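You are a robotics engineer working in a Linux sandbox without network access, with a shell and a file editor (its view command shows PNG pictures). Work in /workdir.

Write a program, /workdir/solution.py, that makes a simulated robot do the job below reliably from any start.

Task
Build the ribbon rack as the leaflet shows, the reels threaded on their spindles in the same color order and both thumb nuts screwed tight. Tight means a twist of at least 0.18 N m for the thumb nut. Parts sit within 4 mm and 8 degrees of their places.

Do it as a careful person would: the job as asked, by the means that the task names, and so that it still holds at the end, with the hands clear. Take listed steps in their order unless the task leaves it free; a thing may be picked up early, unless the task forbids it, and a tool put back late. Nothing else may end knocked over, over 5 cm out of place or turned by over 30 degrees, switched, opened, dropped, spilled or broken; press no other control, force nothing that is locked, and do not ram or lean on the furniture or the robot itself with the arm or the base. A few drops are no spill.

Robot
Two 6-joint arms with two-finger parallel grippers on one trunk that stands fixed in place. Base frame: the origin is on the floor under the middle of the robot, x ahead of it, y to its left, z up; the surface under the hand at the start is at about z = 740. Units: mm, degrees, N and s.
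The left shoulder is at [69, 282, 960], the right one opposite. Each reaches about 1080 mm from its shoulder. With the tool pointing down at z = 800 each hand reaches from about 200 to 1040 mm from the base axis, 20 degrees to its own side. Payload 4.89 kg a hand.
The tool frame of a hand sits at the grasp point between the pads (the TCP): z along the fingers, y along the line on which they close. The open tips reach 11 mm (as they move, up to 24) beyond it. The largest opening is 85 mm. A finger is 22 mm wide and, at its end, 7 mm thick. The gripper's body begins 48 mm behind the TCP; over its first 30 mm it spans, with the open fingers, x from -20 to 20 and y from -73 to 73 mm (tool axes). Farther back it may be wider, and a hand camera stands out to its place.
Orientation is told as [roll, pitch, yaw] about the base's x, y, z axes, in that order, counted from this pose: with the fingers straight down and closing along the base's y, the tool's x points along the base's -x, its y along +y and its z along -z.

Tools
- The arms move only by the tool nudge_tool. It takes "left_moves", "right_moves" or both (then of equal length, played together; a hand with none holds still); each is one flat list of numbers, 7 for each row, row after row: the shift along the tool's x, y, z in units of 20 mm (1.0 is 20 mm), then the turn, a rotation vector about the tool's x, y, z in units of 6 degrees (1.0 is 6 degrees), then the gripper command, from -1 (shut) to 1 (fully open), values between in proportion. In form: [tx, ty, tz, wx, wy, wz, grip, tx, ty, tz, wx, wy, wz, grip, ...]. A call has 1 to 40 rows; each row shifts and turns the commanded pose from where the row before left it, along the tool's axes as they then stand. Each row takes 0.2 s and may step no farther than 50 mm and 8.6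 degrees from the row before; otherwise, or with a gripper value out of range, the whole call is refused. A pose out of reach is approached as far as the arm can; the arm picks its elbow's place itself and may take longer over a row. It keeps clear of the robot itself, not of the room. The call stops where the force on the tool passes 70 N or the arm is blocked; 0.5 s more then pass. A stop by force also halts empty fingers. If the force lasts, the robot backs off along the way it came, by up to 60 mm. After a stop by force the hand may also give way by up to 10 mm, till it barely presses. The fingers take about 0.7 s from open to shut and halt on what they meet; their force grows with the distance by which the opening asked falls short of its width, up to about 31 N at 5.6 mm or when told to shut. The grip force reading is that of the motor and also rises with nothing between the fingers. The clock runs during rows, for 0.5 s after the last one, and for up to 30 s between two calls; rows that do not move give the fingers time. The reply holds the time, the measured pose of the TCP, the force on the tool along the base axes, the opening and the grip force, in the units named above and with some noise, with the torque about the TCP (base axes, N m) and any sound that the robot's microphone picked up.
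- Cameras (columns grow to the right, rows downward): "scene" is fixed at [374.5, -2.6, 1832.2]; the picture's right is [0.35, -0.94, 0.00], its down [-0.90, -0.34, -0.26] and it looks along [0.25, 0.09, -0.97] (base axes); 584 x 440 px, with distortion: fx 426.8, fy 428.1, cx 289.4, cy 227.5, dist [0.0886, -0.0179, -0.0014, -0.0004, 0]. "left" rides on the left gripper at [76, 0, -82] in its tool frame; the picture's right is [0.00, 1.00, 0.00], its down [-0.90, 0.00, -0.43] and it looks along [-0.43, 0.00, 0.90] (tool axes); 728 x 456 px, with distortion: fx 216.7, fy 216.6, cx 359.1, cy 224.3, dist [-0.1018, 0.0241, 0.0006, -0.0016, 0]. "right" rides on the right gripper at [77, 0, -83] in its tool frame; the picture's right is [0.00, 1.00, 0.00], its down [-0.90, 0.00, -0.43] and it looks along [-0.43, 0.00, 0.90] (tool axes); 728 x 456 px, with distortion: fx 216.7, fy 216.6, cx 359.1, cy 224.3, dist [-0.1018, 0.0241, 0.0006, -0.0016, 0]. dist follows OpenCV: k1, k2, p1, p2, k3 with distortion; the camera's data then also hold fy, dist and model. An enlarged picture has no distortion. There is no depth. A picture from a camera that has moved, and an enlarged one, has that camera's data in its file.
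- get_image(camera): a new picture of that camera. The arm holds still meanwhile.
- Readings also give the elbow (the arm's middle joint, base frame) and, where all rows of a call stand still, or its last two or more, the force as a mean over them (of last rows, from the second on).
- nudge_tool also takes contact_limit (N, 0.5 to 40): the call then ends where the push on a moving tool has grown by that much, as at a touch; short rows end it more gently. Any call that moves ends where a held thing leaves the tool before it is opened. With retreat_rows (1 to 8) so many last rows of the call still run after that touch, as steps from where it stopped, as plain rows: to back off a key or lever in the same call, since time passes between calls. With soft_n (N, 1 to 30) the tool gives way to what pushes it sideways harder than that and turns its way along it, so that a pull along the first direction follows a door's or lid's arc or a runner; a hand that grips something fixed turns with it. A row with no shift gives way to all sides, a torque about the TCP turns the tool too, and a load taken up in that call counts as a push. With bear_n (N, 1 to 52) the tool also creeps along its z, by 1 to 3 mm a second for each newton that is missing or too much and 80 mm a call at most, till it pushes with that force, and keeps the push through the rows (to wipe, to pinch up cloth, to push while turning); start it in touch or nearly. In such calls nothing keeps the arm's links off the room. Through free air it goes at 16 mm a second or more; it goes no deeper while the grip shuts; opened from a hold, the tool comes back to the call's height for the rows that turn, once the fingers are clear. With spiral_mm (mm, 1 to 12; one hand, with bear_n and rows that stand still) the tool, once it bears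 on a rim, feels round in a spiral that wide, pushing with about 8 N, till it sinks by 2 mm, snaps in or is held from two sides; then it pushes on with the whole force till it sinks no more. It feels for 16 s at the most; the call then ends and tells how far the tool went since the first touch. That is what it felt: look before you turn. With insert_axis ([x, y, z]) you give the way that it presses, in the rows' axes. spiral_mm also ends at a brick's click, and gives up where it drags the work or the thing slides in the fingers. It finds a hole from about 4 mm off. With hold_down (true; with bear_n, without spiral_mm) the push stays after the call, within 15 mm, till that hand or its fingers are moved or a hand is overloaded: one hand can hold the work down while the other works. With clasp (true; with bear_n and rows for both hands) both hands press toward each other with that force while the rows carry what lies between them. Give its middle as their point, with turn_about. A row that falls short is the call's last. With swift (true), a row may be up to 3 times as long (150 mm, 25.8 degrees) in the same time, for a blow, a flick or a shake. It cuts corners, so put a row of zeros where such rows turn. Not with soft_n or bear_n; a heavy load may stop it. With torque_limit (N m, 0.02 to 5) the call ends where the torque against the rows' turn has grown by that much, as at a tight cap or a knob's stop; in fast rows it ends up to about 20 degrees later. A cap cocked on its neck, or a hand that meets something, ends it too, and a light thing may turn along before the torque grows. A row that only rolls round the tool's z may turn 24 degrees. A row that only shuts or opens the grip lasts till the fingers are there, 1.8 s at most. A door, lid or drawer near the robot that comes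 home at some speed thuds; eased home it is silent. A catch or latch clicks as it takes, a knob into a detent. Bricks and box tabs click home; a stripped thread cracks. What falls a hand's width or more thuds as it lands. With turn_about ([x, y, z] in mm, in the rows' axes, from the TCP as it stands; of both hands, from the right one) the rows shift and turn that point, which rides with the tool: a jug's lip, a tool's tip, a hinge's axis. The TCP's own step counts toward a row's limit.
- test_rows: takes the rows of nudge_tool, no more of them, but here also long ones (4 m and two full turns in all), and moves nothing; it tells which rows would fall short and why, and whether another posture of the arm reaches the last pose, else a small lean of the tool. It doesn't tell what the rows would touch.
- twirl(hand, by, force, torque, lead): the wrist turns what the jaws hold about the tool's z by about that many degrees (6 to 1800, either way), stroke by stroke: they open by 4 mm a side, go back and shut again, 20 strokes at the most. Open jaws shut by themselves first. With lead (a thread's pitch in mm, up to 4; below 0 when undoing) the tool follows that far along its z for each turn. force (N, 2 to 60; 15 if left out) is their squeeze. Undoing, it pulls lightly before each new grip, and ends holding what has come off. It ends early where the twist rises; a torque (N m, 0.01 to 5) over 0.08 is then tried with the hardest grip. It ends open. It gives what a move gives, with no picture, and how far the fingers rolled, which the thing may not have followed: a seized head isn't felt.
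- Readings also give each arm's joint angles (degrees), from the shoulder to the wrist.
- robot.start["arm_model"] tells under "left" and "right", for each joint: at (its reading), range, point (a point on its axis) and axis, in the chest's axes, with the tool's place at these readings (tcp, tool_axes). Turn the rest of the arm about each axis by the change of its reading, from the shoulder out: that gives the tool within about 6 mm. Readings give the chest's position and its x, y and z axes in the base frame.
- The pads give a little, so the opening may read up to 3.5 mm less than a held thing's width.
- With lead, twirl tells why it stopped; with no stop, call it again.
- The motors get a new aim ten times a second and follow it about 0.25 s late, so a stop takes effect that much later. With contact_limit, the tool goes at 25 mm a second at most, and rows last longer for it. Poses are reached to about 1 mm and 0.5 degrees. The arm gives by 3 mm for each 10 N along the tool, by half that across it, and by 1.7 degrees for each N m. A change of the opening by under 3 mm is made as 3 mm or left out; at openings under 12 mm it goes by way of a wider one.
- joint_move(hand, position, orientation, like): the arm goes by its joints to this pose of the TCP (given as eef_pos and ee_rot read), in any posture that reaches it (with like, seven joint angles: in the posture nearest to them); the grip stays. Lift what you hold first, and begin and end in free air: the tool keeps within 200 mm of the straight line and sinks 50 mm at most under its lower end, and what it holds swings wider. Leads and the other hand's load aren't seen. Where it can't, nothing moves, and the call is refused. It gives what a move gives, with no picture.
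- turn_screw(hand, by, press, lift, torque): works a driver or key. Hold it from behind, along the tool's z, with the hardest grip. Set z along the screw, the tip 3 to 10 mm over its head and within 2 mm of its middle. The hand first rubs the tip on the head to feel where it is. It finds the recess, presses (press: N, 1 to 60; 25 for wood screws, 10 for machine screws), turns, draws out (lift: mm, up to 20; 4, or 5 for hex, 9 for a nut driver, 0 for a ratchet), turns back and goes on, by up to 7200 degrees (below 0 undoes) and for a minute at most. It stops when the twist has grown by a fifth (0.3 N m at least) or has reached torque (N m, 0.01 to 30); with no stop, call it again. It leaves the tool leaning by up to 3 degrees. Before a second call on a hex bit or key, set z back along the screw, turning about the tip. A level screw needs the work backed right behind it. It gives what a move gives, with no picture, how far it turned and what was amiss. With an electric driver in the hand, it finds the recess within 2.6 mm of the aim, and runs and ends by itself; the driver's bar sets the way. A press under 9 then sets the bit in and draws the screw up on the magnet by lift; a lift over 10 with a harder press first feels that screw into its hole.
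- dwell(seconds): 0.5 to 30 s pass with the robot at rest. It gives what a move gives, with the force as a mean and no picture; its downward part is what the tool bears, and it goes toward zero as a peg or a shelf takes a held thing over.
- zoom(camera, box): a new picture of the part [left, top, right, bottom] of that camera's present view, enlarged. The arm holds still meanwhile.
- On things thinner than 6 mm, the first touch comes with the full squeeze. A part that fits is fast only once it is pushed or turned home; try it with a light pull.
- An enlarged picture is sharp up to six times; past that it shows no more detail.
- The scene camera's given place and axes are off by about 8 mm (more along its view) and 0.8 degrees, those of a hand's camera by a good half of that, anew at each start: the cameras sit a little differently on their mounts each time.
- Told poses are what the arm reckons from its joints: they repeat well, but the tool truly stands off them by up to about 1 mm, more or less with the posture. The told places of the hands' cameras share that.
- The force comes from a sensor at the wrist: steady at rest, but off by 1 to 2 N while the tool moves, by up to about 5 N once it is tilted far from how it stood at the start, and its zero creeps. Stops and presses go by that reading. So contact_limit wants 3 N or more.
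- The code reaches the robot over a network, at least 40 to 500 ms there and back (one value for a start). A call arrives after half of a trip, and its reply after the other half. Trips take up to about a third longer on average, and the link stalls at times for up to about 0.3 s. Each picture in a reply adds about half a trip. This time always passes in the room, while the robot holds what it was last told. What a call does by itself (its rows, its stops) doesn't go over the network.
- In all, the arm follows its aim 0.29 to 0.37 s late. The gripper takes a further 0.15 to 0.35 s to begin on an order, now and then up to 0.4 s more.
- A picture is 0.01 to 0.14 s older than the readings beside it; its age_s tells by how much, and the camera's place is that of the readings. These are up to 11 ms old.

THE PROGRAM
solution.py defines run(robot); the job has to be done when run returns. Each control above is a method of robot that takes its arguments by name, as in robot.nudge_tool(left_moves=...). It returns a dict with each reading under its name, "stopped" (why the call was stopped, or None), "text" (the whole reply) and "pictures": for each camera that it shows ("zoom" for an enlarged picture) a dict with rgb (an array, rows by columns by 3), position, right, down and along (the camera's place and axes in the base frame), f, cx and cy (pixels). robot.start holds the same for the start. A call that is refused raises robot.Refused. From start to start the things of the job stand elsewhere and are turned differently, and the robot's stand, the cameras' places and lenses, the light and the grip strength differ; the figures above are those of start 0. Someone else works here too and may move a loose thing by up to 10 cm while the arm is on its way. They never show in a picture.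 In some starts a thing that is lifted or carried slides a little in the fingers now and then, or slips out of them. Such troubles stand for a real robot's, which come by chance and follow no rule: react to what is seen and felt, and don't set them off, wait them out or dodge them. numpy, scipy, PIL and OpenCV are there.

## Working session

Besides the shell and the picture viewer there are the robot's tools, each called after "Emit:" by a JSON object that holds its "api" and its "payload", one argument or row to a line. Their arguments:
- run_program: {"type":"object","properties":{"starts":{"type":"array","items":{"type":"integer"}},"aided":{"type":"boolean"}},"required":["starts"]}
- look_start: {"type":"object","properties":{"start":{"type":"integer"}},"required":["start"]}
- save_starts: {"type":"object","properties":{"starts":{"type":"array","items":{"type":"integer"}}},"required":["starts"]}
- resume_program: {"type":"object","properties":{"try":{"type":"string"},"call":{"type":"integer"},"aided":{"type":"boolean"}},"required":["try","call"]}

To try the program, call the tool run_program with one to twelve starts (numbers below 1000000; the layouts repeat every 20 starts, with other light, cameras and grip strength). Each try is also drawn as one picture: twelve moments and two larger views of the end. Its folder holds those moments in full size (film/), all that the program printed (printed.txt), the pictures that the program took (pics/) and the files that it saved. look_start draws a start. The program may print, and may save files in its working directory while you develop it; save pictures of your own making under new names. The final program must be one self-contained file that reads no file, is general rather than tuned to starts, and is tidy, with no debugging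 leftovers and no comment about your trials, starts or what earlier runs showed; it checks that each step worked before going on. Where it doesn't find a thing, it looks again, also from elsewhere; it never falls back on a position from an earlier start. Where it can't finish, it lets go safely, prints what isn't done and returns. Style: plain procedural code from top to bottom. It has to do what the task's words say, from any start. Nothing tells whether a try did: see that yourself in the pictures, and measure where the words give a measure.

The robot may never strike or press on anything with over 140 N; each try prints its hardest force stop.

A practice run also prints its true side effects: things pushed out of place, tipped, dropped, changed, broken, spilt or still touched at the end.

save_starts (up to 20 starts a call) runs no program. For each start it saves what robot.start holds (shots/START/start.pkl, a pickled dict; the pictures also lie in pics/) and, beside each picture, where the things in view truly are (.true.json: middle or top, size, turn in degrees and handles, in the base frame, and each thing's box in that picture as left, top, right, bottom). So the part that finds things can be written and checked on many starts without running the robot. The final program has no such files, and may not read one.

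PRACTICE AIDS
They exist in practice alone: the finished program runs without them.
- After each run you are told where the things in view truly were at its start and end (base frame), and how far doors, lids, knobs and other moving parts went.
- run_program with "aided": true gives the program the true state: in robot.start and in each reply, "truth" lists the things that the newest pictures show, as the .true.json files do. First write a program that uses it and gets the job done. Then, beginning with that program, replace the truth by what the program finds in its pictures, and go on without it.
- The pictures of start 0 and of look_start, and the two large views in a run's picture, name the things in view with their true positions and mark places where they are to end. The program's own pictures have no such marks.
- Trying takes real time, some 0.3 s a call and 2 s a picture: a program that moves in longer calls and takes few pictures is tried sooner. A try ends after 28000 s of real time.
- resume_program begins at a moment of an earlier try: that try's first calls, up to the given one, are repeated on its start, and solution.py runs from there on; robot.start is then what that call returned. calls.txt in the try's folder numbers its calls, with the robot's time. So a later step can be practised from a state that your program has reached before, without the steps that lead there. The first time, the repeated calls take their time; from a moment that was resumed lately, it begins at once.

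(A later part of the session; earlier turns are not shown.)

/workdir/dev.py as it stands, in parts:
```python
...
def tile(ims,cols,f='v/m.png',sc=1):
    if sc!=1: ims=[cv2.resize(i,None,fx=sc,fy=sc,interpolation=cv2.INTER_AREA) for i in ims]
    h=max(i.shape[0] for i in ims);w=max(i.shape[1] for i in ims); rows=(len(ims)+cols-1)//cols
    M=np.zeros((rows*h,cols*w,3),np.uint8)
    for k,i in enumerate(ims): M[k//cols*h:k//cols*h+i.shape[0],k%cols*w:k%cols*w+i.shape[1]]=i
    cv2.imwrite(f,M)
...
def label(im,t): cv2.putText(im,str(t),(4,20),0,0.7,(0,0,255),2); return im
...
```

```bash
cd /workdir; cat src/dbg.py; cat build.sh; cat src/25_design.py; cat src/40_motion.py
```

```text
# ======== debug wrappers (development only)
import pickle, sys, time, traceback
np.set_printoptions(precision=2,suppress=True,linewidth=200)
LOG=open('log.txt','w'); META=[]; NC=[0]; T0=time.time()
def log(*a):
    print(f"[{NC[0]} {world.get('reading',{}).get('t',0):.0f}s]",*a,file=LOG); LOG.flush()
def P6(T): return np.r_[T[:3,3],turn_of(T)]
_command=command
def command(name,**k):
    NC[0]+=1
    if NC[0]>LIMIT or NS[0]>MAXSET: raise RuntimeError('dev limit')
    r=_command(name,**k)
    if name not in('zoom','get_image','dwell'):
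        extra=[l for l in r['text'].split('\n') if not l.startswith(('t:','left_','right_','chest','left joints','right joints'))]
        h=k.get('hand') or ('left' if 'left_moves' in k else 'right')
        opts={a:b for a,b in k.items() if not a.endswith('_moves')}
        if (extra or r.get('stopped') or opts) and h+'_eef_pos' in r: log('  call',name,h,opts,r[h+'_eef_pos'],'F',r[h+'_ft_force'],'M',r[h+'_moment'],'gap',r[h+'_finger_gap'],'|',' / '.join(extra).replace('the force on the tool changed by as much as was asked','touch').replace('; the commanded pose is now the measured one','')[:400])
    return r
_make_view=make_view
def make_view(hand,picture):
    v=_make_view(hand,picture); v['n']=NC[0]
    META.append(('view',NC[0],{k:x for k,x in v.items() if k not in('image','blockers')},read_gap(hand)))
    return v
_fit=fit
def fit(views,shape,pose,*a,**k):
    P,s=_fit(views,shape,pose,*a,**k)
    name=[n for n,x in SHAPES.items() if x is shape]
    META.append(('fit',[v['n'] for v in views],name[0] if name else shape,pose,P,s,a))
    return P,s
_run=run
def run(robot):
    try: _run(robot)
    except Exception:
        log(traceback.format_exc()); print(traceback.format_exc()[-100:])
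    finally:
        log('real time',time.time()-T0); checkpoint('end')
        pickle.dump(META,open('meta.pkl','wb'))
        pickle.dump(slim(world),open('world.pkl','wb'))
LIMIT=1200; MAXSET=12; NS=[0]; RESUME=None; STOP=None; SKIP=(); CK=[-1]
_begin=begin
def begin(robot):
    if RESUME: world['robot']=robot
    else: _begin(robot)
def slim(x):
    if isinstance(x,dict): return {k:(v[:,:,:0] if k=='image' else slim(v)) for k,v in x.items() if k not in('robot','pictures')}
    if isinstance(x,list): return [slim(v) for v in x]
    return x
def checkpoint(name):
    w=slim(world); w['NC']=NC[0]; w['things']=[dict(t,views=[]) for t in w['things']]
    pickle.dump(w,open(f'ck{name}.pkl','wb'))
_persist=persist
def persist(step,*a):
    CK[0]+=1; k=CK[0]
    if step.__name__ in('back_off','clear_away'): return _persist(step,*a)
    if RESUME and k==0:
        w=pickle.load(open(f'/workdir/{RESUME[0]}/ck{RESUME[1]}.pkl','rb')); NC[0]=w.pop('NC'); world.update(w)
        for t in world['things']: t.setdefault('views',[]); t.setdefault('reels',{})
        for n,(a,b,c) in world['built'].items():
            if a=='side': b[2,3]=54
        world.setdefault('fence',world['base'][1,3]-ELBOW_ROOM); world.setdefault('offered',{}); world.update(blocked=[],tried=[],fallen=[])
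        if len(RESUME)>2:
            world['reading']=world['robot'].start; world['aim']={h:read_pose(h) for h in HANDS}; world['opening']={h:85. for h in HANDS}; NC[0]=RESUME[2]
            for k_,x,y in RESUME[3:]: world['things'].append({'kind':k_,'pose':frame((x,y,760)),'views':[],'score':1.0,'reels':{},'misfit':None})
    if (RESUME and k<RESUME[1]) or k in SKIP or (STOP and k>=STOP): return None
    log('=== step',k,step.__name__,a); checkpoint(k)
    return _persist(step,*a)
_Setback=Setback
class Setback(_Setback):
    def __init__(s,m,weight=1): log('SETBACK',m); NS[0]+=1+7*('was found' in m); super().__init__(m,weight)
def wrap(name,fmt):
    f=globals()[name]
    def g(*a,**k):
        r=f(*a,**k); log(name,*fmt(r,*a)); return r
    g.__name__=name; globals()[name]=g
_lag=lag
def lag(hand):
    r=_lag(hand)
    if r>2.5 and world.get('lagn')!=NC[0]: world['lagn']=NC[0]; log('LAG',hand,round(r,1),P6(world['aim'][hand]@spin(y=180)),P6(read_pose(hand)@spin(y=180)))
    return r
_fit_held=fit_held
def fit_held(views,part,pose,*a):
    r=_fit_held(views,part,pose,*a)
    META.append(('fit',[v['n'] for v in views],part['kind'],pose,r[1],r[0],a[:2],r[2]))
    return r
def lastshare(): return round(float([m for m in META if m[0]=='fit'][-1][5]),2)
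def th(t): return f"{t['kind']}{'/'+min(t['misfit'],key=t['misfit'].get) if t.get('misfit') else ''}@{t['pose'][0,3]:.0f},{t['pose'][1,3]:.0f},{t['pose'][2,3]:.0f} t{np.degrees(np.arccos(min(1,t['pose'][2,2]))):.0f} {t['score']:.2f}"
wrap('calibrate',lambda r,h,b:(h,P6(world['correction'][h]),P6(r)))
wrap('prepare',lambda r:([th(t) for t in world['things']]))
wrap('examine',lambda r,h,t:(h,th(t),'->',r and (th(r),round(float(r['share']),2),*terr(t['kind'],r['pose']),*[round(float(x),2) for x in sorted((r['misfit'] or {}).values())[:2]])))
wrap('survey',lambda r,h,s,k,*a:(h,s,[th(t) for t in world['things'] if t['kind'] in k] if len(k)==1 else ''))
wrap('passing_place',lambda r,*a:(P6(r[0]),P6(r[1]))); wrap('choose_grip',lambda r,h,t,g,o:(len(g),r[0] is not None and P6(r[0]@spin(y=180)),'room',round(r[1],1))); wrap('landed',lambda r,n:(n,r)); wrap('lay_flat',lambda r,h,t:(h,)); wrap('feel_round',lambda r,*a:(round(r,1),)); wrap('hand_over',lambda r,*a:(r,)); wrap('put_down',lambda r,h:(h,))
wrap('pick',lambda r,h,t,*a:(h,th(t),P6(t['pose']),'gap',read_gap(h),'share',lastshare()))
wrap('measure_held',lambda r,h,*a:(h,world['held'][h]['kind'],P6(spin(y=180)@inverse(read_pose(h))@r),lastshare(),*terr(world['held'][h]['kind'],r),*[f"{c[:3]}{x:.1f}" for c,x in world['held'][h]['seen'].items()]))
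wrap('line_up',lambda r,h,t,*a:(h,'err',r[:3,3]-t[:3,3],turn_of(r@inverse(t))))
wrap('lower',lambda r,*a:('high',round(r,2)))
wrap('find_base',lambda r,*a:(P6(world['base']),lastshare()))
wrap('sight_part',lambda r,h,k,pl,*a:(k,P6(inverse(pl)@inverse(world['base'])@r['pose']),round(float(r['score']),2),*terr(k,r['pose']),*[f'{x:.1f}' for x in r['reels'].values()]))

TRUTH={}; NAMES={'base':'rack base','side':'slotted side','spindle':'spindle','reel':'ribbon reel','keeper':'keeper strip','nut':'thumb nut','hoop':'guide hoop'}
MID={'base':(0,0,-11),'side':(0,0,-26.5),'spindle':(0,0,0),'reel':(0,0,-11),'keeper':(0,0,-7.75),'nut':(0,0,-7),'hoop':(0,0,-23.5)}
_command2=command
def command(name,**k):
    r=_command2(name,**k)
    if r.get('truth') is not None and r.get('pictures'): TRUTH['now']=r['truth']; META.append(('truth',NC[0],r['truth']))
    return r
def terr(kind,pose):
    t=TRUTH.get('now') or []
    if kind=='stud': return ()
    if isinstance(t,dict): t=t.get('things') or [x for v in t.values() for x in (v['things'] if isinstance(v,dict) else v)]
    c=[apply(pose,MID[kind])-x['centre'] for x in t if x['name']==NAMES[kind]]
    return ('TE',str(min(c,key=np.linalg.norm).round(1))) if c else ()

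DROP={}; DR={}; SEED=0
_play=play; _rows_for=rows_for
def rows_for(hand,poses):
    r=_rows_for(hand,poses)
    if DR.pop('now',None):
        x=r[hand+'_moves']; g=min(1,(read_gap(hand)+14)/42.5-1)
        for k in range(max(0,len(poses)-3),len(poses)): x[7*k+6]=g
    return r
def play(hand,poses,**o):
    part=world['held'][hand]
    if DROP and part and not o and len(poses)>3 and part['kind'] in DROP:
        rng=DR.setdefault('rng',np.random.default_rng(int(abs(world['base'][0,3])*1000)+SEED))
        p,lo,hi=DROP[part['kind']]; key=(part['kind'],CK[0],len(threaded()) if part['kind']=='reel' else 0)
        if key not in DR: DR[key]=rng.integers(lo,hi) if rng.random()<p else 1e9
        k=DR[key]; DR[key]-=len(poses)
        if k<len(poses):
            DR[key]=1e9; k=int(min(max(k,0)+4,40)); DR['now']=1; log('FORCED DROP',part['kind'],list(part['reels']))
            gap,part['gap']=part['gap'],0; _play(hand,poses[:k]); part['gap']=gap
            log('  dropped at',read_pose(hand)[:3,3]-world['base'][:3,3]); _play(hand,[world['aim'][hand]]); _play(hand,[world['aim'][hand]]*3)
    return _play(hand,poses,**o)
#!/bin/bash
# build.sh ["extra python line"]: development build with debug wrappers, e.g. "RESUME=('runs/x',3);STOP=4"
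cd /workdir; cat src/[0-8]*.py src/90_run.py src/dbg.py > solution.py; echo "$1" >> solution.py; python3 -m py_compile solution.py

# The leaflet: the colours on each spindle from left to right.
COLOUR_ORDER = {"back": ("blue", "purple", "pink", "black"), "front": ("red", "orange", "yellow", "green")}

# Each ribbon's red, green and blue as shares of its reel's white.
RIBBONS = {"blue": (0.28, 0.48, 0.88), "purple": (0.51, 0.34, 0.77), "pink": (0.98, 0.64, 0.82),
           "black": (0.22, 0.22, 0.23), "red": (0.82, 0.26, 0.29), "orange": (0.96, 0.58, 0.23),
           "yellow": (0.98, 0.88, 0.29), "green": (0.31, 0.66, 0.39)}

# Places in the base's frame, and in a side's frame.
SIDE_PLACES = {"left": shift(13.5, 69, 54), "right": shift(13.5, -69, 54)}
SPINDLE_PLACES = {"back": frame((49.5, 0, 34.5), (0, 0, 90)), "front": frame((-22.5, 0, 34.5), (0, 0, 90))}
HOOP_PLACE = frame((-72.5, 0, 32), (0, 0, 90))
KEEPER_PLACE = shift(z=9)
NUT_PLACE = shift(z=23)
RACK_HEIGHT = 58

# The turn from a spindle's frame to that of a reel before its -x end.
OUTWARD = spin(y=-90)

# The turns after which a long part and a round one look the same.
EITHER_WAY = [np.eye(4), spin(z=180)]
ANY_WAY = [spin(z=yaw) for yaw in range(0, 360, 15)]

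# How a part is gripped, by the turn about its x that the hand comes from (0: from its top):
# its width, the opening that goes round it, and where the fingertips go.
GRIPS = {"side": {0: (16, 30, (0, 0, -32)), -90: (72, 83, (48, -6, -36))},
         "keeper": {0: (16, 25, (0, 0, -8)), -90: (15.5, 26, (39, -6, -7.7)), 180: (16, 26, (26, 0, -1.5))},
         "hoop": {0: (6, 20, (0, 0, -8)), -90: (6, 20, (31, -2.5, 0))},
         "nut": {0: (26, 35, (0, 0, -9)), -90: (26, 35, (0, -5, -4.7)), 180: (26, 35, (0, 0, -1.5))},
         "reel": {0: (56, 67, (0, 0, -16)), -90: (56, 67, (0, -9, -11))},
         "spindle": {0: (18, 30, (0, 0, -12))}}

# Where else along a long part the fingers can hold it.
SPARE_SPOTS = {"side": (-48, -20, 20, 48), "keeper": range(-48, 49, 16), "hoop": range(-30, 31, 15),
               "spindle": (-45, -27, 0, 27, 45)}

# How a part may rest, the usual way first: its attitude, the height over the mat at which its outline is
# sought, the band of heights that this outline spans, and the turns to try.
ALL_ROUND, HALF_ROUND, COARSELY = range(0, 360, 4), range(0, 180, 4), range(0, 360, 30)
STANCES = {
    "reel": [(np.eye(4), 22, 1.5, [0]), (shift(y=-11) @ spin(x=90), 28, 30, range(0, 180, 8)),
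             (spin(x=28), 32, 20, COARSELY)],
    "nut": [(np.eye(4), 14, 1.5, [0]), (shift(z=-9.4) @ spin(x=180), 9.4, 1.5, [0]),
            (shift(y=-7) @ spin(x=90), 13, 15, range(0, 360, 12)), (spin(x=35), 12, 20, COARSELY)],
    "side": [(np.eye(4), 72, 1.5, HALF_ROUND), (shift(0, -36, -8) @ spin(x=90), 16, 1.5, ALL_ROUND)],
    "spindle": [(np.eye(4), 17, 1.5, range(0, 180, 2)), (np.eye(4), 9, 1.5, range(0, 180, 2))],
    "hoop": [(np.eye(4), 50, 1.5, range(0, 180, 3)), (shift(y=-25) @ spin(x=90), 3, 1.5, ALL_ROUND)],
    "keeper": [(np.eye(4), 15.5, 1.5, HALF_ROUND), (shift(0, -8, -8) @ spin(x=90), 16, 1.5, ALL_ROUND),
               (shift(z=-9) @ spin(x=180), 9, 1.5, HALF_ROUND)],
}

# How unsure the shifts and turns of a resting part are, if it is level, if it leans and if it leans steeply.
LEVEL, LEANING, STEEP = (3, 3, 0.4, 0.3, 0.3, 2), (3, 3, 4, 6, 5, 2), (6, 6, 9, 20, 20, 6)

# The holders that the sides, the spindles and the hoop come in, in these parts' frames.
HOLDERS = {"side": make_shape([((-42, -15, -72), (42, 15, -59))]),
           "spindle": make_shape([((s * 49, -14, -17), (s * 61, 14, 3)) for s in (-1, 1)]),
           "hoop": make_shape([((-63, -11, -50), (63, 11, -33))])}

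# The twist (N m) to which the thumb nuts are screwed down, and how many setbacks in a row end the job.
TIGHTENING = 0.25
PATIENCE = 10

# The rough height of the mat on the table; it is measured once the base is found.
MAT_HEIGHT = 748.0

# How far to the right of the base's middle a forearm may go without nearing the wall.
ELBOW_ROOM = 570

# Where to look for parts, from the base's middle: at first with each hand, and then for a part that is missing.
FIRST_SPOTS = {"right": [(-90, 0), (-90, -200), (-90, -400), (110, -310)], "left": [(-90, 200), (-90, 380)]}
SEARCH_SPOTS = [(x, y) for x in (-90, -200, 110) for y in (-400, -200, 0, 200, 400)] + [(0, 520)]


# ---------------------------------------------------------------- the robot

HANDS = ("left", "right")
OTHER = {"left": "right", "right": "left"}
SIGN = {"left": 1, "right": -1}
world = {}


class Setback(Exception):
    """A step went wrong and can be tried again; the weight tells how much patience that costs."""

    def __init__(self, message, weight=1):
        super().__init__(message)
        self.weight = weight


def command(name, **arguments):
    """Calls one of the robot's controls and keeps its readings."""
    try:
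        reply = getattr(world["robot"], name)(**arguments)
    except world["robot"].Refused as refusal:
        raise Setback(f"{name} was refused: {refusal}")
    if "left_eef_pos" in reply:
        world["reading"] = reply
    return reply


def read_pose(hand):
    pose = frame(world["reading"][hand + "_eef_pos"])
    pose[:3, :3] = Rotation.from_euler("xyz", world["reading"][hand + "_ee_rot"], degrees=True).as_matrix()
    return pose @ spin(y=180)


def read_gap(hand):
    return world["reading"][hand + "_finger_gap"]


def arm_state(hand, pose):
    """For a tool pose: the arm's heading, its forearm's end from the shoulder, the tool's lean and its roll."""
    wrist = apply(pose, (0, 0, -242)) - world["shoulder"][hand]
    heading = np.arctan2(wrist[1], wrist[0]) + SIGN[hand] * np.arcsin(min(1, 134 / np.hypot(*wrist[:2])))
    normal = np.array([-np.sin(heading), np.cos(heading), 0])
    forearm = wrist - 100 * unit(np.cross(pose[:3, 2], normal))
    lean = turned_onto((0, 0, -1), pose[:3, 2])
    roll = (yaw_of(inverse(lean) @ pose @ spin(y=180)) - np.degrees(heading) + 180) % 360 - 180
    return np.degrees(heading), forearm - normal * (forearm @ normal), turn_of(lean), roll


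def stretch(hand, pose):
    return np.linalg.norm(arm_state(hand, pose)[1])


def wrist_roll(hand, pose):
    return abs(arm_state(hand, pose)[3])


def reachable(hand, *poses):
    """Whether the arm gets to all these poses, with its wrist bent and its forearm clear of the wall on the right."""
    for pose in poses:
        heading, forearm, _, roll = arm_state(hand, pose)
        if not (230 < np.linalg.norm(forearm) < 808 and abs(roll) < 160 and abs((spin(z=-heading) @ pose)[1, 2]) < 0.94
                and world["shoulder"][hand][1] + forearm[1] > world["fence"]):
            return False
    return True


def between(hand, start, end, step, turn, ease):
    """Poses along a straight line; the wrist rolls the way round that its joint allows."""
    (heading0, _, lean0, roll0), (heading1, _, lean1, roll1) = arm_state(hand, start), arm_state(hand, end)

    def pose_at(k):
        yaw = (1 - k) * (heading0 + roll0) + k * (heading1 + roll1)
        return frame((1 - k) * start[:3, 3] + k * end[:3, 3], (1 - k) * lean0 + k * lean1) @ hand_pose((0, 0, 0), yaw)

    swing = max(np.linalg.norm(turn_of(inverse(pose_at(k)) @ pose_at(k + 0.02))) for k in (0, 0.5, 0.98)) / 0.02
    ramp = 2 if ease else 0
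    count = int(np.ceil(max(distance(start, end) / step, swing / turn, 1) - 1e-6)) + ramp
    speeds = np.minimum(np.minimum(np.arange(count), np.arange(count)[::-1]) + 1, ramp + 1)
    return [pose_at(k) for k in np.cumsum(speeds) / speeds.sum()]


def lose(hand):
    """Notes that the hand's part has fallen, and where to look for it first."""
    part, world["held"][hand] = world["held"][hand], None
    below = (read_pose(hand) @ part["grip"])[:2, 3] - part["pose"][:2, 3]
    world["things"].append(dict(part, pose=shift(*below) @ part["pose"], views=[], score=1.0))
    world["fallen"] = [middle_of(world["things"][-1])]
    raise Setback(f"the {part['kind']} slipped out of the {hand} hand")


def lag(hand):
    """How far the hand is from its commanded pose, with a degree counted as 3 mm."""
    error = inverse(world["aim"][hand]) @ read_pose(hand)
    return max(np.linalg.norm(error[:3, 3]), 3 * np.linalg.norm(turn_of(error)))


def rows_for(hand, poses):
    """The rows that lead from the hand's commanded pose through these poses."""
    steps = [inverse(before) @ after for before, after in zip([world["aim"][hand], *poses], poses)]
    grip = world["opening"][hand] / 42.5 - 1
    return {hand + "_moves": [float(x) for step in steps for x in (*step[:3, 3] / 20, *turn_of(step) / 6, grip)]}


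def path(hand, waypoints, step, turn, ease):
    """Poses along straight lines from the hand's commanded pose through the waypoints."""
    return [pose for start, end in zip([world["aim"][hand], *waypoints], waypoints)
            for pose in between(hand, start, end, step, turn, ease)]


def can_follow(hand, *waypoints):
    """Whether the robot reckons that the hand could go through these poses."""
    rows = rows_for(hand, path(hand, waypoints, 150, 20, ease=False))
    return "fall short" not in command("test_rows", **rows)["text"]


def play(hand, poses, **options):
    """Sends the hand through these poses, one a row. Returns why it was stopped, or None."""
    for first in range(0, len(poses), 40):
        batch = poses[first:first + 40]
        reply = command("nudge_tool", **rows_for(hand, batch), **options)
        stopped, world["aim"][hand] = reply["stopped"], batch[-1]
        if "out of reach" in reply["text"] and lag(hand) > 5:
            stopped = "it is out of reach"
        if stopped or "bear_n" in options:
            # A touch or a push changes the commanded position, but not the commanded attitude.
            world["aim"][hand] = frame((read_pose(hand) - batch[-1])[:3, 3]) @ batch[-1]
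            if not options or lag(hand) > 5:
                world["aim"][hand] = read_pose(hand)
        for holder, part in world["held"].items():
            if part and read_gap(holder) < max(part["gap"] - 5, part["gap"] / 3):
                lose(holder)
        if stopped:
            return stopped
    return None


def move(hand, *waypoints, step=40.0, turn=8.2, slack=5.0):
    """Moves through free air by way of these poses; the rows' drift is made up where it exceeds the slack."""
    stopped = play(hand, path(hand, waypoints, step, turn, ease=True) + [waypoints[-1]])
    if not stopped and lag(hand) > slack:
        force = np.linalg.norm(command("dwell", seconds=1.0)[hand + "_ft_force"])
        short = lag(hand)
        if short > slack and force > 8:
            stopped = "it presses on something"
        elif short > slack:
            world["aim"][hand] = read_pose(hand)
            stopped = "it fell short" if short > 15 else play(hand, path(hand, waypoints[-1:], 10, 4, ease=True))
    if stopped:
        raise Setback(f"the {hand} hand did not get there: {stopped}")


def at_height(hand, pose, z):
    """The pose raised to this height, and drawn toward the shoulder as far as the arm's reach asks."""
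    inward = unit((world["shoulder"][hand] - pose[:3, 3]) * [1, 1, 0])
    raised = [frame(k * inward + (0, 0, z - pose[2, 3])) @ pose for k in range(0, 100, 5)]
    return next((pose for pose in raised if stretch(hand, pose) < 810), raised[0])


def route(hand, goal, height):
    """Waypoints that lead up to this height at least, across, and down to the goal."""
    return [at_height(hand, pose, height) for pose in (world["aim"][hand], goal) if pose[2, 3] < height - 1] + [goal]


def travel(hand, goal, height, step=40.0):
    move(hand, *route(hand, goal, height), step=step, slack=2.5)


def feel(hand, goal, limit, step=4.0):
    """Moves straight to the goal, but stops at a touch. Returns how far it still is from the goal."""
    stopped = play(hand, path(hand, [goal], step, 2, ease=False), contact_limit=limit)
    return max(distance(read_pose(hand), goal), 0.01) if stopped else 0.0


def set_opening(hand, opening):
    world["opening"][hand] = float(np.clip(opening, 0, 85))
    play(hand, [world["aim"][hand]])


# ---------------------------------------------------------------- the hands' cameras

def take_picture(hand, box=None):
    """A view from the hand's camera, enlarged to the box if there is one."""
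    if box is None:
        picture = command("get_image", camera=hand)["pictures"][hand]
    else:
        picture = command("zoom", camera=hand, box=[int(x) for x in box])["pictures"]["zoom"]
    return make_view(hand, picture)


def make_view(hand, picture):
    """A picture with its camera's calibrated pose, and the tool's pose as the camera's place tells it."""
    told = frame(picture["position"])
    told[:3, :3] = Rotation.from_matrix(np.stack([picture[k] for k in ("right", "down", "along")], 1)).as_matrix()
    mounts = world["mounts"][hand]
    mounts.append(inverse(read_pose(hand)) @ told)
    world["mount"][hand] = frame(np.median([m[:3, 3] for m in mounts], 0), np.median([turn_of(m) for m in mounts], 0))
    tool = told @ inverse(world["mount"][hand])
    return {"image": cv2.GaussianBlur(picture["rgb"].astype(np.float32), (0, 0), 0.7),
            "pose": told @ world["correction"][hand], "tool": tool, "hand": hand,
            "f": picture["f"], "fy": picture.get("fy", picture["f"]), "cx": picture["cx"], "cy": picture["cy"],
            "dist": picture.get("dist", np.zeros(5)), "blockers": [(gripper_shape(read_gap(hand)), tool)]}


def close_up(hand, points, margin):
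    """An enlarged view that shows these base-frame points and a margin (mm) around them."""
    lens = dict(world["lens"][hand], pose=read_pose(hand) @ world["mount"][hand] @ world["correction"][hand])
    height, width = lens["image"].shape[:2]
    around = (np.reshape(points, (-1, 1, 3)) + margin * np.vstack([np.eye(3), -np.eye(3)])).reshape(-1, 3)
    pixels = np.clip(project(lens, around), 0, (width, height))
    half = np.array([width, height]) * np.clip((np.ptp(pixels, axis=0) / (width, height)).max(), 1 / 6, 0.8) / 2
    middle = np.clip((pixels.min(0) + pixels.max(0)) / 2, half, (width, height) - half)
    return take_picture(hand, [*(middle - half), *(middle + half)])


def looking_at(point, away, yaw=0.0, pitch=0.0, slant=10.0):
    """The tool pose from which the camera sees the point from that far, at a slant from the tool's direction."""
    turned = hand_pose((0, 0, 0), yaw, pitch)
    sight = np.array([-np.sin(np.radians(slant)), 0, np.cos(np.radians(slant))])
    return frame(point) @ turned @ inverse(frame(world["mount"]["left"][:3, 3] + away * sight))


def begin(robot):
    """Notes what the start tells about the arms and their cameras."""
    world.clear()
    start = robot.start
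    world.update(robot=robot, reading=start, mount={}, fence=-np.inf, mounts={hand: [] for hand in HANDS},
                 correction={hand: np.eye(4) for hand in HANDS})
    world["aim"] = {hand: read_pose(hand) for hand in HANDS}
    world["opening"] = {hand: 85.0 for hand in HANDS}
    world["shoulder"] = {hand: np.add(start["chest position"], start["arm_model"][hand]["point"][0]) for hand in HANDS}
    world["lens"] = {hand: make_view(hand, start["pictures"][hand]) for hand in HANDS}
```

```bash
cd /workdir; ls runs/049_start405 runs/049_start405/film; ls runs/049_start405/pics | sed -n 1,400p | tr '\n' ' '; cat dev.py
```

```text
runs/049_start405:
calls.txt
film
film.png
pics
printed.txt
solution.py

runs/049_start405/film:
00_0s.png
01_64s.png
02_123s.png
03_163s.png
04_208s.png
05_278s.png
06_385s.png
07_487s.png
08_607s.png
09_749s.png
10_1072s.png
11_1258s.png
000_left.json 000_left.png 000_right.json 000_right.png 000_scene.json 000_scene.png 004_left.json 004_left.png 008_zoom.json 008_zoom.png 011_zoom.json 011_zoom.png 013_zoom.json 013_zoom.png 016_zoom.json 016_zoom.png 019_zoom.json 019_zoom.png 021_zoom.json 021_zoom.png 022_right.json 022_right.png 025_right.json 025_right.png 028_right.json 028_right.png 031_right.json 031_right.png 034_right.json 034_right.png 038_zoom.json 038_zoom.png 041_zoom.json 041_zoom.png 043_zoom.json 043_zoom.png 046_zoom.json 046_zoom.png 048_zoom.json 048_zoom.png 051_zoom.json 051_zoom.png 052_left.json 052_left.png 054_left.json 054_left.png 057_left.json 057_left.png 060_zoom.json 060_zoom.png 062_zoom.json 062_zoom.png 065_zoom.json 065_zoom.png 073_zoom.json 073_zoom.png 074_zoom.json 074_zoom.png 078_zoom.json 078_zoom.png 081_zoom.json 081_zoom.png 083_zoom.json 083_zoom.png 089_zoom.json 089_zoom.png 091_zoom.json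 091_zoom.png 093_zoom.json 093_zoom.png 095_zoom.json 095_zoom.png 098_zoom.json 098_zoom.png 105_zoom.json 105_zoom.png 106_zoom.json 106_zoom.png 109_zoom.json 109_zoom.png 111_zoom.json 111_zoom.png 118_zoom.json 118_zoom.png 120_zoom.json 120_zoom.png 122_zoom.json 122_zoom.png 125_zoom.json 125_zoom.png 127_zoom.json 127_zoom.png 135_zoom.json 135_zoom.png 137_zoom.json 137_zoom.png 139_zoom.json 139_zoom.png 148_zoom.json 148_zoom.png 149_zoom.json 149_zoom.png 152_zoom.json 152_zoom.png 158_zoom.json 158_zoom.png 159_zoom.json 159_zoom.png 164_zoom.json 164_zoom.png 166_zoom.json 166_zoom.png 168_zoom.json 168_zoom.png 177_zoom.json 177_zoom.png 178_zoom.json 178_zoom.png 180_zoom.json 180_zoom.png 187_zoom.json 187_zoom.png 188_zoom.json 188_zoom.png 193_zoom.json 193_zoom.png 195_zoom.json 195_zoom.png 197_zoom.json 197_zoom.png 206_zoom.json 206_zoom.png 207_zoom.json 207_zoom.png 209_zoom.json 209_zoom.png 215_zoom.json 215_zoom.png 216_zoom.json 216_zoom.png 220_zoom.json 220_zoom.png 222_zoom.json 222_zoom.png 224_zoom.json 224_zoom.png 233_zoom.json 233_zoom.png 234_zoom.json 234_zoom.png 236_zoom.json 236_zoom.png 243_zoom.json 243_zoom.png 244_zoom.json 244_zoom.png 249_zoom.json 249_zoom.png 252_zoom.json 252_zoom.png 254_zoom.json 254_zoom.png 256_zoom.json 256_zoom.png 258_zoom.json 258_zoom.png 264_zoom.json 264_zoom.png 266_zoom.json 266_zoom.png 268_zoom.json 268_zoom.png 270_zoom.json 270_zoom.png 278_zoom.json 278_zoom.png 281_zoom.json 281_zoom.png 287_zoom.json 287_zoom.png 289_zoom.json 289_zoom.png 291_zoom.json 291_zoom.png 293_zoom.json 293_zoom.png 301_zoom.json 301_zoom.png 304_zoom.json 304_zoom.png 306_zoom.json 306_zoom.png 312_zoom.json 312_zoom.png 314_zoom.json 314_zoom.png 316_zoom.json 316_zoom.png 326_zoom.json 326_zoom.png 329_zoom.json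 329_zoom.png 331_zoom.json 331_zoom.png 333_zoom.json 333_zoom.png 339_zoom.json 339_zoom.png 341_zoom.json 341_zoom.png 350_zoom.json 350_zoom.png 353_zoom.json 353_zoom.png 356_zoom.json 356_zoom.png 358_zoom.json 358_zoom.png 360_zoom.json 360_zoom.png 365_zoom.json 365_zoom.png 367_zoom.json 367_zoom.png 369_zoom.json 369_zoom.png 371_zoom.json 371_zoom.png 379_zoom.json 379_zoom.png 382_zoom.json 382_zoom.png 384_zoom.json 384_zoom.png 389_zoom.json 389_zoom.png 391_zoom.json 391_zoom.png 393_zoom.json 393_zoom.png 403_zoom.json 403_zoom.png 406_zoom.json 406_zoom.png 412_zoom.json 412_zoom.png 419_zoom.json 419_zoom.png 424_zoom.json 424_zoom.png 430_zoom.json 430_zoom.png 432_zoom.json 432_zoom.png 441_zoom.json 441_zoom.png 444_zoom.json 444_zoom.png 446_zoom.json 446_zoom.png 452_zoom.json 452_zoom.png 454_zoom.json 454_zoom.png 456_zoom.json 456_zoom.png 458_zoom.json 458_zoom.png 465_zoom.json 465_zoom.png 468_zoom.json 468_zoom.png 474_zoom.json 474_zoom.png 476_zoom.json 476_zoom.png 478_zoom.json 478_zoom.png 480_zoom.json 480_zoom.png 487_zoom.json 487_zoom.png 490_zoom.json 490_zoom.png 492_zoom.json 492_zoom.png 494_zoom.json 494_zoom.png 496_zoom.json 496_zoom.png 502_zoom.json 502_zoom.png 504_zoom.json 504_zoom.png 506_zoom.json 506_zoom.png import glob,pickle,numpy as np,cv2
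src=''.join(open(f).read() for f in sorted(glob.glob('/workdir/src/[0-8]*.py')))
exec(compile(src,'src','exec'))
np.set_printoptions(precision=2,suppress=True,linewidth=170)
def tool_of(r,h):
    T=np.eye(4); T[:3,:3]=Rotation.from_euler('xyz',r[h+'_ee_rot'],degrees=True).as_matrix()@np.diag([-1.,1,-1]); T[:3,3]=r[h+'_eef_pos']; return T
def told(pic):
    T=np.eye(4); T[:3,:3]=np.stack([pic['right'],pic['down'],pic['along']],1); u,_,v=np.linalg.svd(T[:3,:3]); T[:3,:3]=u@v; T[:3,3]=pic['position']; return T
def mkview(pic,r=None,h=None,corr=np.eye(4)):
    v=dict(image=cv2.GaussianBlur(pic['rgb'].astype(np.float32),(0,0),0.7),pose=told(pic)@corr,f=pic['f'],fy=pic.get('fy',pic['f']),cx=pic['cx'],cy=pic['cy'],dist=pic.get('dist',np.zeros(5)),blockers=[],rgb=pic['rgb'])
    if h: v['tool']=tool_of(r,h); v['blockers']=[(gripper_shape(r[h+'_finger_gap']),v['tool'])]; v['hand']=h
    return v
def load(f,corr=np.eye(4)):
    d=pickle.load(open(f,'rb')); return mkview(d['pic'],d['r'],d['hand'],corr)
def draw(view,items,sc=1,blockers=()):
    im=cv2.resize(np.clip(view['image'],0,255).astype(np.uint8)[:,:,::-1],None,fx=sc,fy=sc,interpolation=cv2.INTER_CUBIC).copy()
    for shape,pose in items:
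        e=find_edges(view,shape,pose,1.0,blockers)
        if e is None: continue
        ok=np.abs(nearest(edge_errors(e,view,pose)))<np.maximum(0.5,0.8/e['scale'])
        for p,o in zip(e['pixels'],ok): cv2.circle(im,tuple(int(x) for x in ((p+.5)*sc-.5)*16),14,(0,255,0) if o else (0,0,255),-1,cv2.LINE_AA,4)
    return im
def tile(ims,cols,f='v/m.png',sc=1):
    if sc!=1: ims=[cv2.resize(i,None,fx=sc,fy=sc,interpolation=cv2.INTER_AREA) for i in ims]
    h=max(i.shape[0] for i in ims);w=max(i.shape[1] for i in ims); rows=(len(ims)+cols-1)//cols
    M=np.zeros((rows*h,cols*w,3),np.uint8)
    for k,i in enumerate(ims): M[k//cols*h:k//cols*h+i.shape[0],k%cols*w:k%cols*w+i.shape[1]]=i
    cv2.imwrite(f,M)
def unproj(view,uv,z=None,x=None,y=None):
    d=view['pose'][:3,:3]@[(uv[0]-view['cx'])/view['f'],(uv[1]-view['cy'])/view['f'],1]; o=view['pose'][:3,3]
    k,val=(2,z) if z is not None else (0,x) if x is not None else (1,y)
    return o+d*(val-o[k])/d[k]
def six(q): return frame(q[:3],q[3:6])
C11={'left':six([1.46,2.13,-0.08,-0.42,-0.12,0]),'right':six([2.19,-3.34,-9.05,0.14,0.02,0.31])}
def ortho(view,origin,u,v,w,h,res=0.15,grid=10):
    a=(np.arange(int(w/res))*res-w/2); b=(np.arange(int(h/res))*res-h/2)
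    P=np.array(origin,float)+a[None,:,None]*np.array(u)+b[:,None,None]*np.array(v)
    im=np.clip(sample(view,project(view,P)),0,255).astype(np.uint8)[:,:,::-1].copy()
    for x in np.arange(-200,200,grid):
        i=int(round((x+w/2)/res)); j=int(round((x+h/2)/res))
        if 0<=i<im.shape[1]: im[::4,i]=(0,255,0); cv2.putText(im,str(x),(i+1,10),0,0.35,(0,0,255),1)
        if 0<=j<im.shape[0]: im[j,::4]=(0,255,0); cv2.putText(im,str(x),(0,j-1),0,0.35,(0,0,255),1)
    return im
def rundir(n,s=None): return sorted(glob.glob(f'/workdir/runs/{n:03d}_*'+('' if s is None else f'start{s}')))[0]
_meta={}
def meta(d):
    if d not in _meta: _meta[d]=pickle.load(open(d+'/meta.pkl','rb'))
    return _meta[d]
def getview(d,n):
    vs=[x for x in meta(d) if x[0]=='view' and x[1]>0]; k=[x[1] for x in vs].index(n); m=vs[k]; v=dict(m[2])
    fs=[f for f in sorted(glob.glob(f'{d}/pics/*.png'),key=lambda f:int(f.split('/')[-1].split('_')[0])) if not f.split('/')[-1].startswith('000')]
    f=fs[k+len(fs)-len(vs)]
    v['image']=cv2.GaussianBlur(cv2.imread(f)[:,:,::-1].astype(np.float32),(0,0),0.7); v['blockers']=[(gripper_shape(m[3]),v['tool'])]; v['gap']=m[3]; v['n']=n
    return v
def label(im,t): cv2.putText(im,str(t),(4,20),0,0.7,(0,0,255),2); return im
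def showviews(d,ns,cols=3,sc=0.7,fits=True):
    ims=[]
    for n in ns:
        dd,n=(n if isinstance(n,tuple) else (d,n))
        v=getview(dd,n); last={}
        for x in meta(dd):
            if fits and x[0]=='fit' and n in x[1]: last[x[2]]=max(last.get(x[2],(0,)),(x[5],pieces(x[2],x[4],x[7] if len(x)>7 else {})),key=lambda t:t[0])
        ims.append(label(draw(v,[p for l in last.values() if l[0] for p in l[1]]),n))
    tile(ims,cols,sc=sc)
def fitdims(builder,p0,views,pose,free6=(),reach=1.5,it=4):
    """fit shape dims p (and pose dofs) to views"""
    p=np.r_[p0,np.zeros(len(free6))].astype(float); n=len(p0)
    def P(p):
        s=np.zeros(6); s[list(free6)]=p[n:]; return pose@six(s)
    def cost(p,w):
        t=0;c=0
        for v in views:
            e=find_edges(v,builder(*p[:n]),P(p),reach)
            if e is None: continue
            er=nearest(edge_errors(e,v,P(p))); t+=np.exp(-(er/w)**2).sum(); c+=len(er)
        return -t/c
    from scipy.optimize import minimize
    for w in (0.7,0.35):
        r=minimize(cost,p,args=(w,),method='Nelder-Mead',options=dict(initial_simplex=np.vstack([p,p+0.4*np.eye(len(p))]),xatol=0.02,fatol=1e-3,maxfev=500)); p=r.x
    return p,-r.fun,P(p)
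```

```bash
cd /workdir; cat > solution.py <<'EOF'
import numpy as np
def run(robot):
    s=robot.start
    for k in ('left_eef_pos','left_ee_rot','left_finger_gap','left_ft_force'):
        print(k,s.get(k))
    seen={}
    for cam in ('left','scene'):
        r=robot.get_image(camera=cam)
        t=r.get('truth') or []
        if isinstance(t,dict): t=t.get('things') or [x for v in t.values() for x in (v['things'] if isinstance(v,dict) else v)]
        for x in t:
            if abs(x['centre'][1]+48)<130: print(cam,{k:v for k,v in x.items() if k not in('box','handles','size')})
    print(r['left_eef_pos'],r['left_ee_rot'])
EOF
```

```text
(no output)
```

Emit:
{"api": "resume_program", "payload": {
  "try": "049_start405",
  "call": 225,
  "aided": true
}}

```text
start 405: the program crashed; ended at 528 s after 2 calls; force stops 0; side effects: ribbon spindle is still touched; picture: runs/050_start405/film.png
truly, at the start (base frame, mm): rack base middle [735.0, -50.0, 759.0], turned -90.0 degrees; slotted side middle [775.0, 105.0, 793.0], turned -90.0 degrees; keeper strip middle [536.0, 90.0, 756.0], turned -11.0 degrees; slotted side middle [775.0, 165.0, 793.0], turned -90.0 degrees; keeper strip middle [560.0, 310.0, 752.0], turned -76.0 degrees; spindle middle [765.0, 286.0, 765.0], turned 90.0 degrees; ribbon reel middle [795.0, -333.0, 759.0], turned -105.0 degrees; ribbon reel middle [626.0, -194.0, 759.0], turned -100.0 degrees; ribbon reel middle [596.0, -435.0, 759.0], turned -69.0 degrees; ribbon reel middle [810.0, -198.0, 759.0], turned -103.0 degrees; spindle middle [765.0, 336.0, 765.0], turned 90.0 degrees; ribbon reel middle [542.0, -199.0, 759.0], turned 79.0 degrees; ribbon reel middle [798.0, -460.0, 759.0], turned -138.0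 degrees; ribbon reel middle [723.0, -190.0, 759.0], turned -93.0 degrees; ribbon reel middle [714.0, -313.0, 759.0], turned -173.0 degrees; guide hoop middle [585.0, 135.0, 774.0], turned -90.0 degrees
truly, at the end (base frame, mm): rack base middle [735.0, -49.0, 759.0], turned -91.0 degrees; slotted side middle [748.0, -118.0, 797.0], turned -91.0 degrees; keeper strip middle [536.0, 90.0, 756.0], turned -11.0 degrees; slotted side middle [750.0, 20.0, 797.0], turned -91.0 degrees; keeper strip middle [560.0, 310.0, 752.0], turned -76.0 degrees; spindle middle [785.0, -45.0, 857.0], turned 179.0 degrees; ribbon reel middle [795.0, -333.0, 759.0], turned -105.0 degrees; ribbon reel middle [626.0, -194.0, 759.0], turned -100.0 degrees; ribbon reel middle [596.0, -435.0, 759.0], turned -69.0 degrees; ribbon reel middle [810.0, -198.0, 759.0], turned -103.0 degrees; spindle middle [765.0, 336.0, 765.0], turned 90.0 degrees; ribbon reel middle [786.0, 2.0, 855.0], turned -1.0 degrees; ribbon reel middle [786.0, -20.0, 855.0], turned 179.0 degrees; ribbon reel middle [785.0, -74.0, 856.0], turned 0.0 degrees; ribbon reel middle [784.0, -96.0, 856.0], turned -11.0 degrees; guide hoop middle [585.0, 135.0, 774.0], turned -90.0 degrees
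left_eef_pos [784.8, -46.5, 869.6]
left_ee_rot [-0.1, 0.9, 89.0]
left_finger_gap 17.1
left_ft_force [0.6, 0.3, -1.3]
left {'name': 'rack base', 'centre': [735.0, -49.0, 759.0], 'yaw': -91.0, 'tilt': 0, 'foot_top_z': [748.0, 770.0]}
left {'name': 'slotted side', 'centre': [748.0, -118.0, 797.0], 'yaw': -91.0, 'tilt': 0, 'foot_top_z': [752.0, 843.0]}
left {'name': 'slotted side', 'centre': [750.0, 20.0, 797.0], 'yaw': -91.0, 'tilt': 0, 'foot_top_z': [752.0, 843.0]}
left {'name': 'spindle', 'centre': [785.0, -45.0, 857.0], 'yaw': 179.0, 'tilt': 91, 'foot_top_z': [844.0, 869.0]}
left {'name': 'ribbon reel', 'centre': [786.0, 2.0, 855.0], 'yaw': -1.0, 'tilt': 91, 'foot_top_z': [819.0, 891.0]}
left {'name': 'ribbon reel', 'centre': [786.0, -20.0, 855.0], 'yaw': 179.0, 'tilt': 91, 'foot_top_z': [815.0, 895.0]}
left {'name': 'ribbon reel', 'centre': [785.0, -74.0, 856.0], 'yaw': 0.0, 'tilt': 89, 'foot_top_z': [816.0, 896.0]}
left {'name': 'ribbon reel', 'centre': [784.0, -96.0, 856.0], 'yaw': -11.0, 'tilt': 89, 'foot_top_z': [825.0, 888.0]}
scene {'name': 'rack base', 'centre': [735.0, -49.0, 759.0], 'yaw': -91.0, 'tilt': 0, 'foot_top_z': [748.0, 770.0]}
scene {'name': 'slotted side', 'centre': [748.0, -118.0, 797.0], 'yaw': -91.0, 'tilt': 0, 'foot_top_z': [752.0, 843.0]}
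scene {'name': 'slotted side', 'centre': [750.0, 20.0, 797.0], 'yaw': -91.0, 'tilt': 0, 'foot_top_z': [752.0, 843.0]}
scene {'name': 'spindle', 'centre': [785.0, -45.0, 857.0], 'yaw': 179.0, 'tilt': 91, 'foot_top_z': [844.0, 869.0]}
scene {'name': 'ribbon reel', 'centre': [786.0, 2.0, 855.0], 'yaw': -1.0, 'tilt': 91, 'foot_top_z': [819.0, 891.0]}
scene {'name': 'ribbon reel', 'centre': [786.0, -20.0, 855.0], 'yaw': 179.0, 'tilt': 91, 'foot_top_z': [815.0, 895.0]}
scene {'name': 'ribbon reel', 'centre': [785.0, -74.0, 856.0], 'yaw': 0.0, 'tilt': 89, 'foot_top_z': [816.0, 896.0]}
scene {'name': 'ribbon reel', 'centre': [784.0, -96.0, 856.0], 'yaw': -11.0, 'tilt': 89, 'foot_top_z': [825.0, 888.0]}
Traceback (most recent call last):
  File "solution.py", line 13, in run
    print(r['left_eef_pos'],r['left_ee_rot'])
          ~^^^^^^^^^^^^^^^^
KeyError: 'left_eef_pos'
```

```bash
cd /workdir; cp final1.py solution.py; python3 - <<'EOF'
import cv2,numpy as np
from dev import *
d='runs/049_start405/pics/'
ims=[label(cv2.imread(d+f'{n}_zoom.png'),n) for n in (215,216,233,234,243,244)]
tile(ims,2,sc=0.9)
EOF
```

```text
(no output)
```

View /workdir/v/m.png

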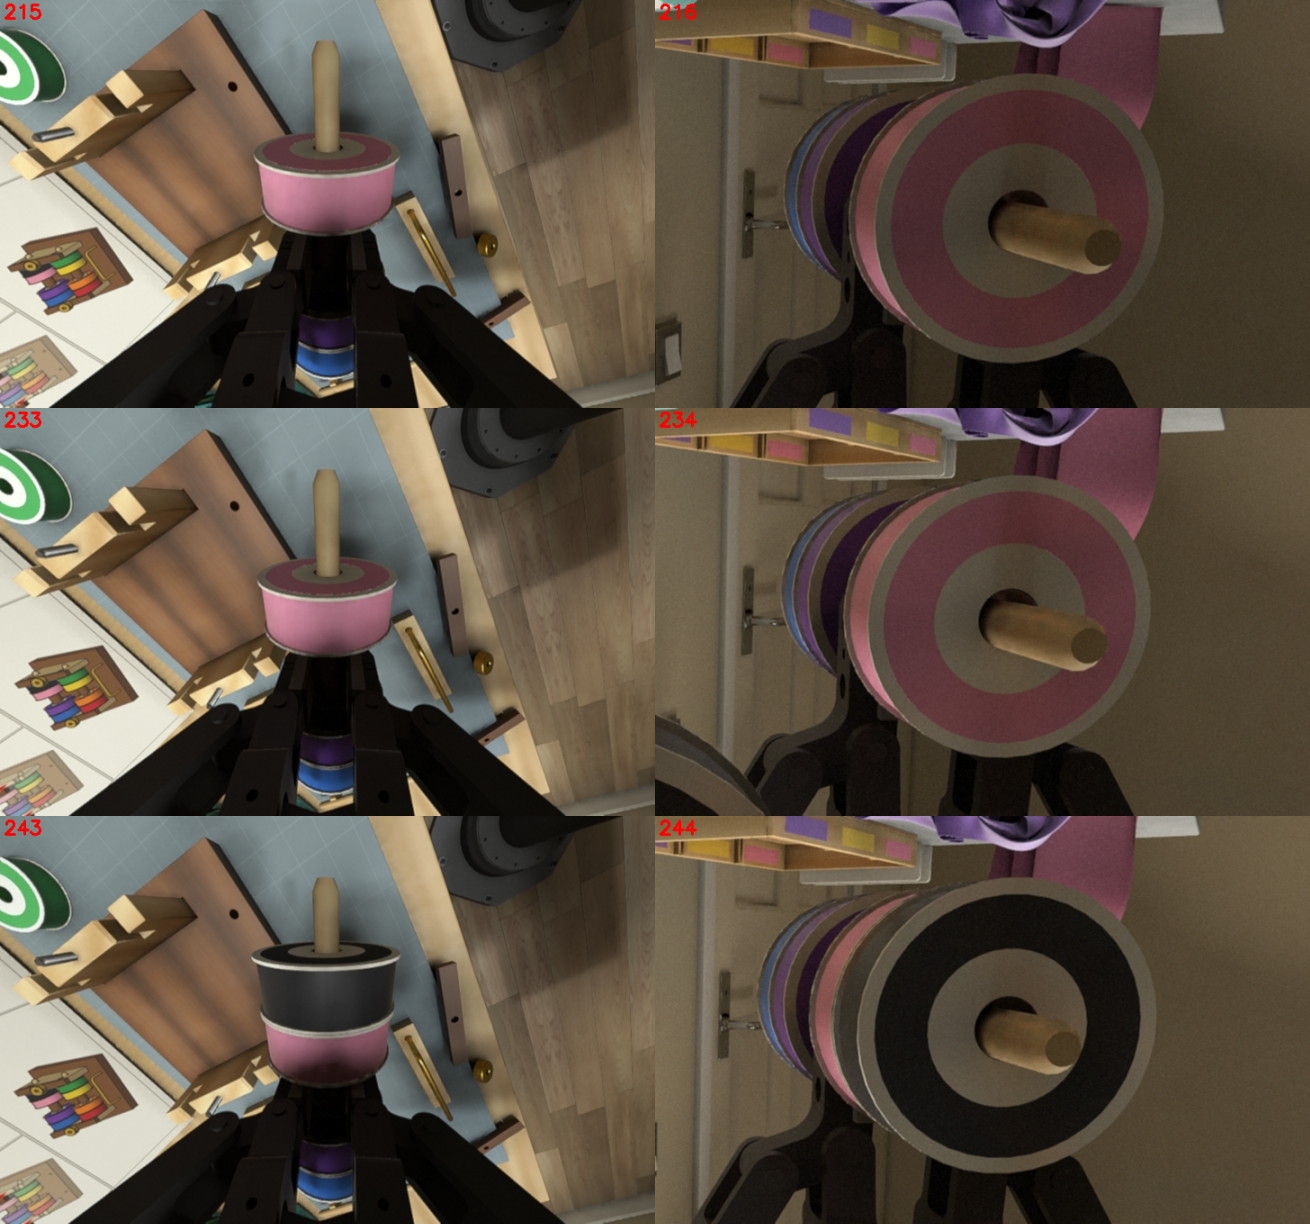

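```bash
cd /workdir; ./build.sh "MAXSET=3;LIMIT=300;STOP=4"; cat sm.sh
```

```text
#!/bin/bash
# sm.sh n: short summary of the last n runs
for d in $(ls -d /workdir/runs/* | tail -${1:-1}); do echo "## $d $(grep -c 'LAG' $d/log.txt) lags $(grep 'real time' $d/log.txt)"; python3 /workdir/sm.py $d; done
```

Emit:
{"api": "run_program", "payload": {
  "starts": [405],
  "aided": true
}}

```text
start 405: the program ran to its end; ended at 532 s after 229 calls; force stops 0; side effects: none; picture: runs/051_start405/film.png
truly, at the start (base frame, mm): rack base middle [735.0, -50.0, 759.0], turned -90.0 degrees; slotted side middle [775.0, 105.0, 793.0], turned -90.0 degrees; keeper strip middle [536.0, 90.0, 756.0], turned -11.0 degrees; slotted side middle [775.0, 165.0, 793.0], turned -90.0 degrees; keeper strip middle [560.0, 310.0, 752.0], turned -76.0 degrees; spindle middle [765.0, 286.0, 765.0], turned 90.0 degrees; ribbon reel middle [795.0, -333.0, 759.0], turned -105.0 degrees; ribbon reel middle [626.0, -194.0, 759.0], turned -100.0 degrees; ribbon reel middle [596.0, -435.0, 759.0], turned -69.0 degrees; ribbon reel middle [810.0, -198.0, 759.0], turned -103.0 degrees; spindle middle [765.0, 336.0, 765.0], turned 90.0 degrees; ribbon reel middle [542.0, -199.0, 759.0], turned 79.0 degrees; ribbon reel middle [798.0, -460.0, 759.0], turned -138.0 degrees; ribbon reel middle [723.0, -190.0, 759.0], turned -93.0 degrees; ribbon reel middle [714.0, -313.0, 759.0], turned -173.0 degrees; guide hoop middle [585.0, 135.0, 774.0], turned -90.0 degrees
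truly, at the end (base frame, mm): rack base middle [735.0, -50.0, 759.0], turned -90.0 degrees; slotted side middle [749.0, -119.0, 797.0], turned -90.0 degrees; keeper strip middle [536.0, 90.0, 756.0], turned -11.0 degrees; slotted side middle [749.0, 19.0, 797.0], turned -90.0 degrees; keeper strip middle [560.0, 310.0, 752.0], turned -76.0 degrees; spindle middle [784.0, -49.0, 805.0], turned 180.0 degrees; ribbon reel middle [795.0, -333.0, 759.0], turned -105.0 degrees; ribbon reel middle [626.0, -194.0, 759.0], turned -100.0 degrees; ribbon reel middle [596.0, -435.0, 759.0], turned -69.0 degrees; ribbon reel middle [810.0, -198.0, 759.0], turned -103.0 degrees; spindle middle [765.0, 336.0, 765.0], turned 90.0 degrees; ribbon reel middle [785.0, -2.0, 803.0], turned 0.0 degrees; ribbon reel middle [785.0, -24.0, 803.0], turned 179.0 degrees; ribbon reel middle [784.0, -74.0, 803.0], turned 0.0 degrees; ribbon reel middle [784.0, -96.0, 803.0], turned 0.0 degrees; guide hoop middle [585.0, 135.0, 774.0], turned -90.0 degrees
The ribbon rack is built.
```

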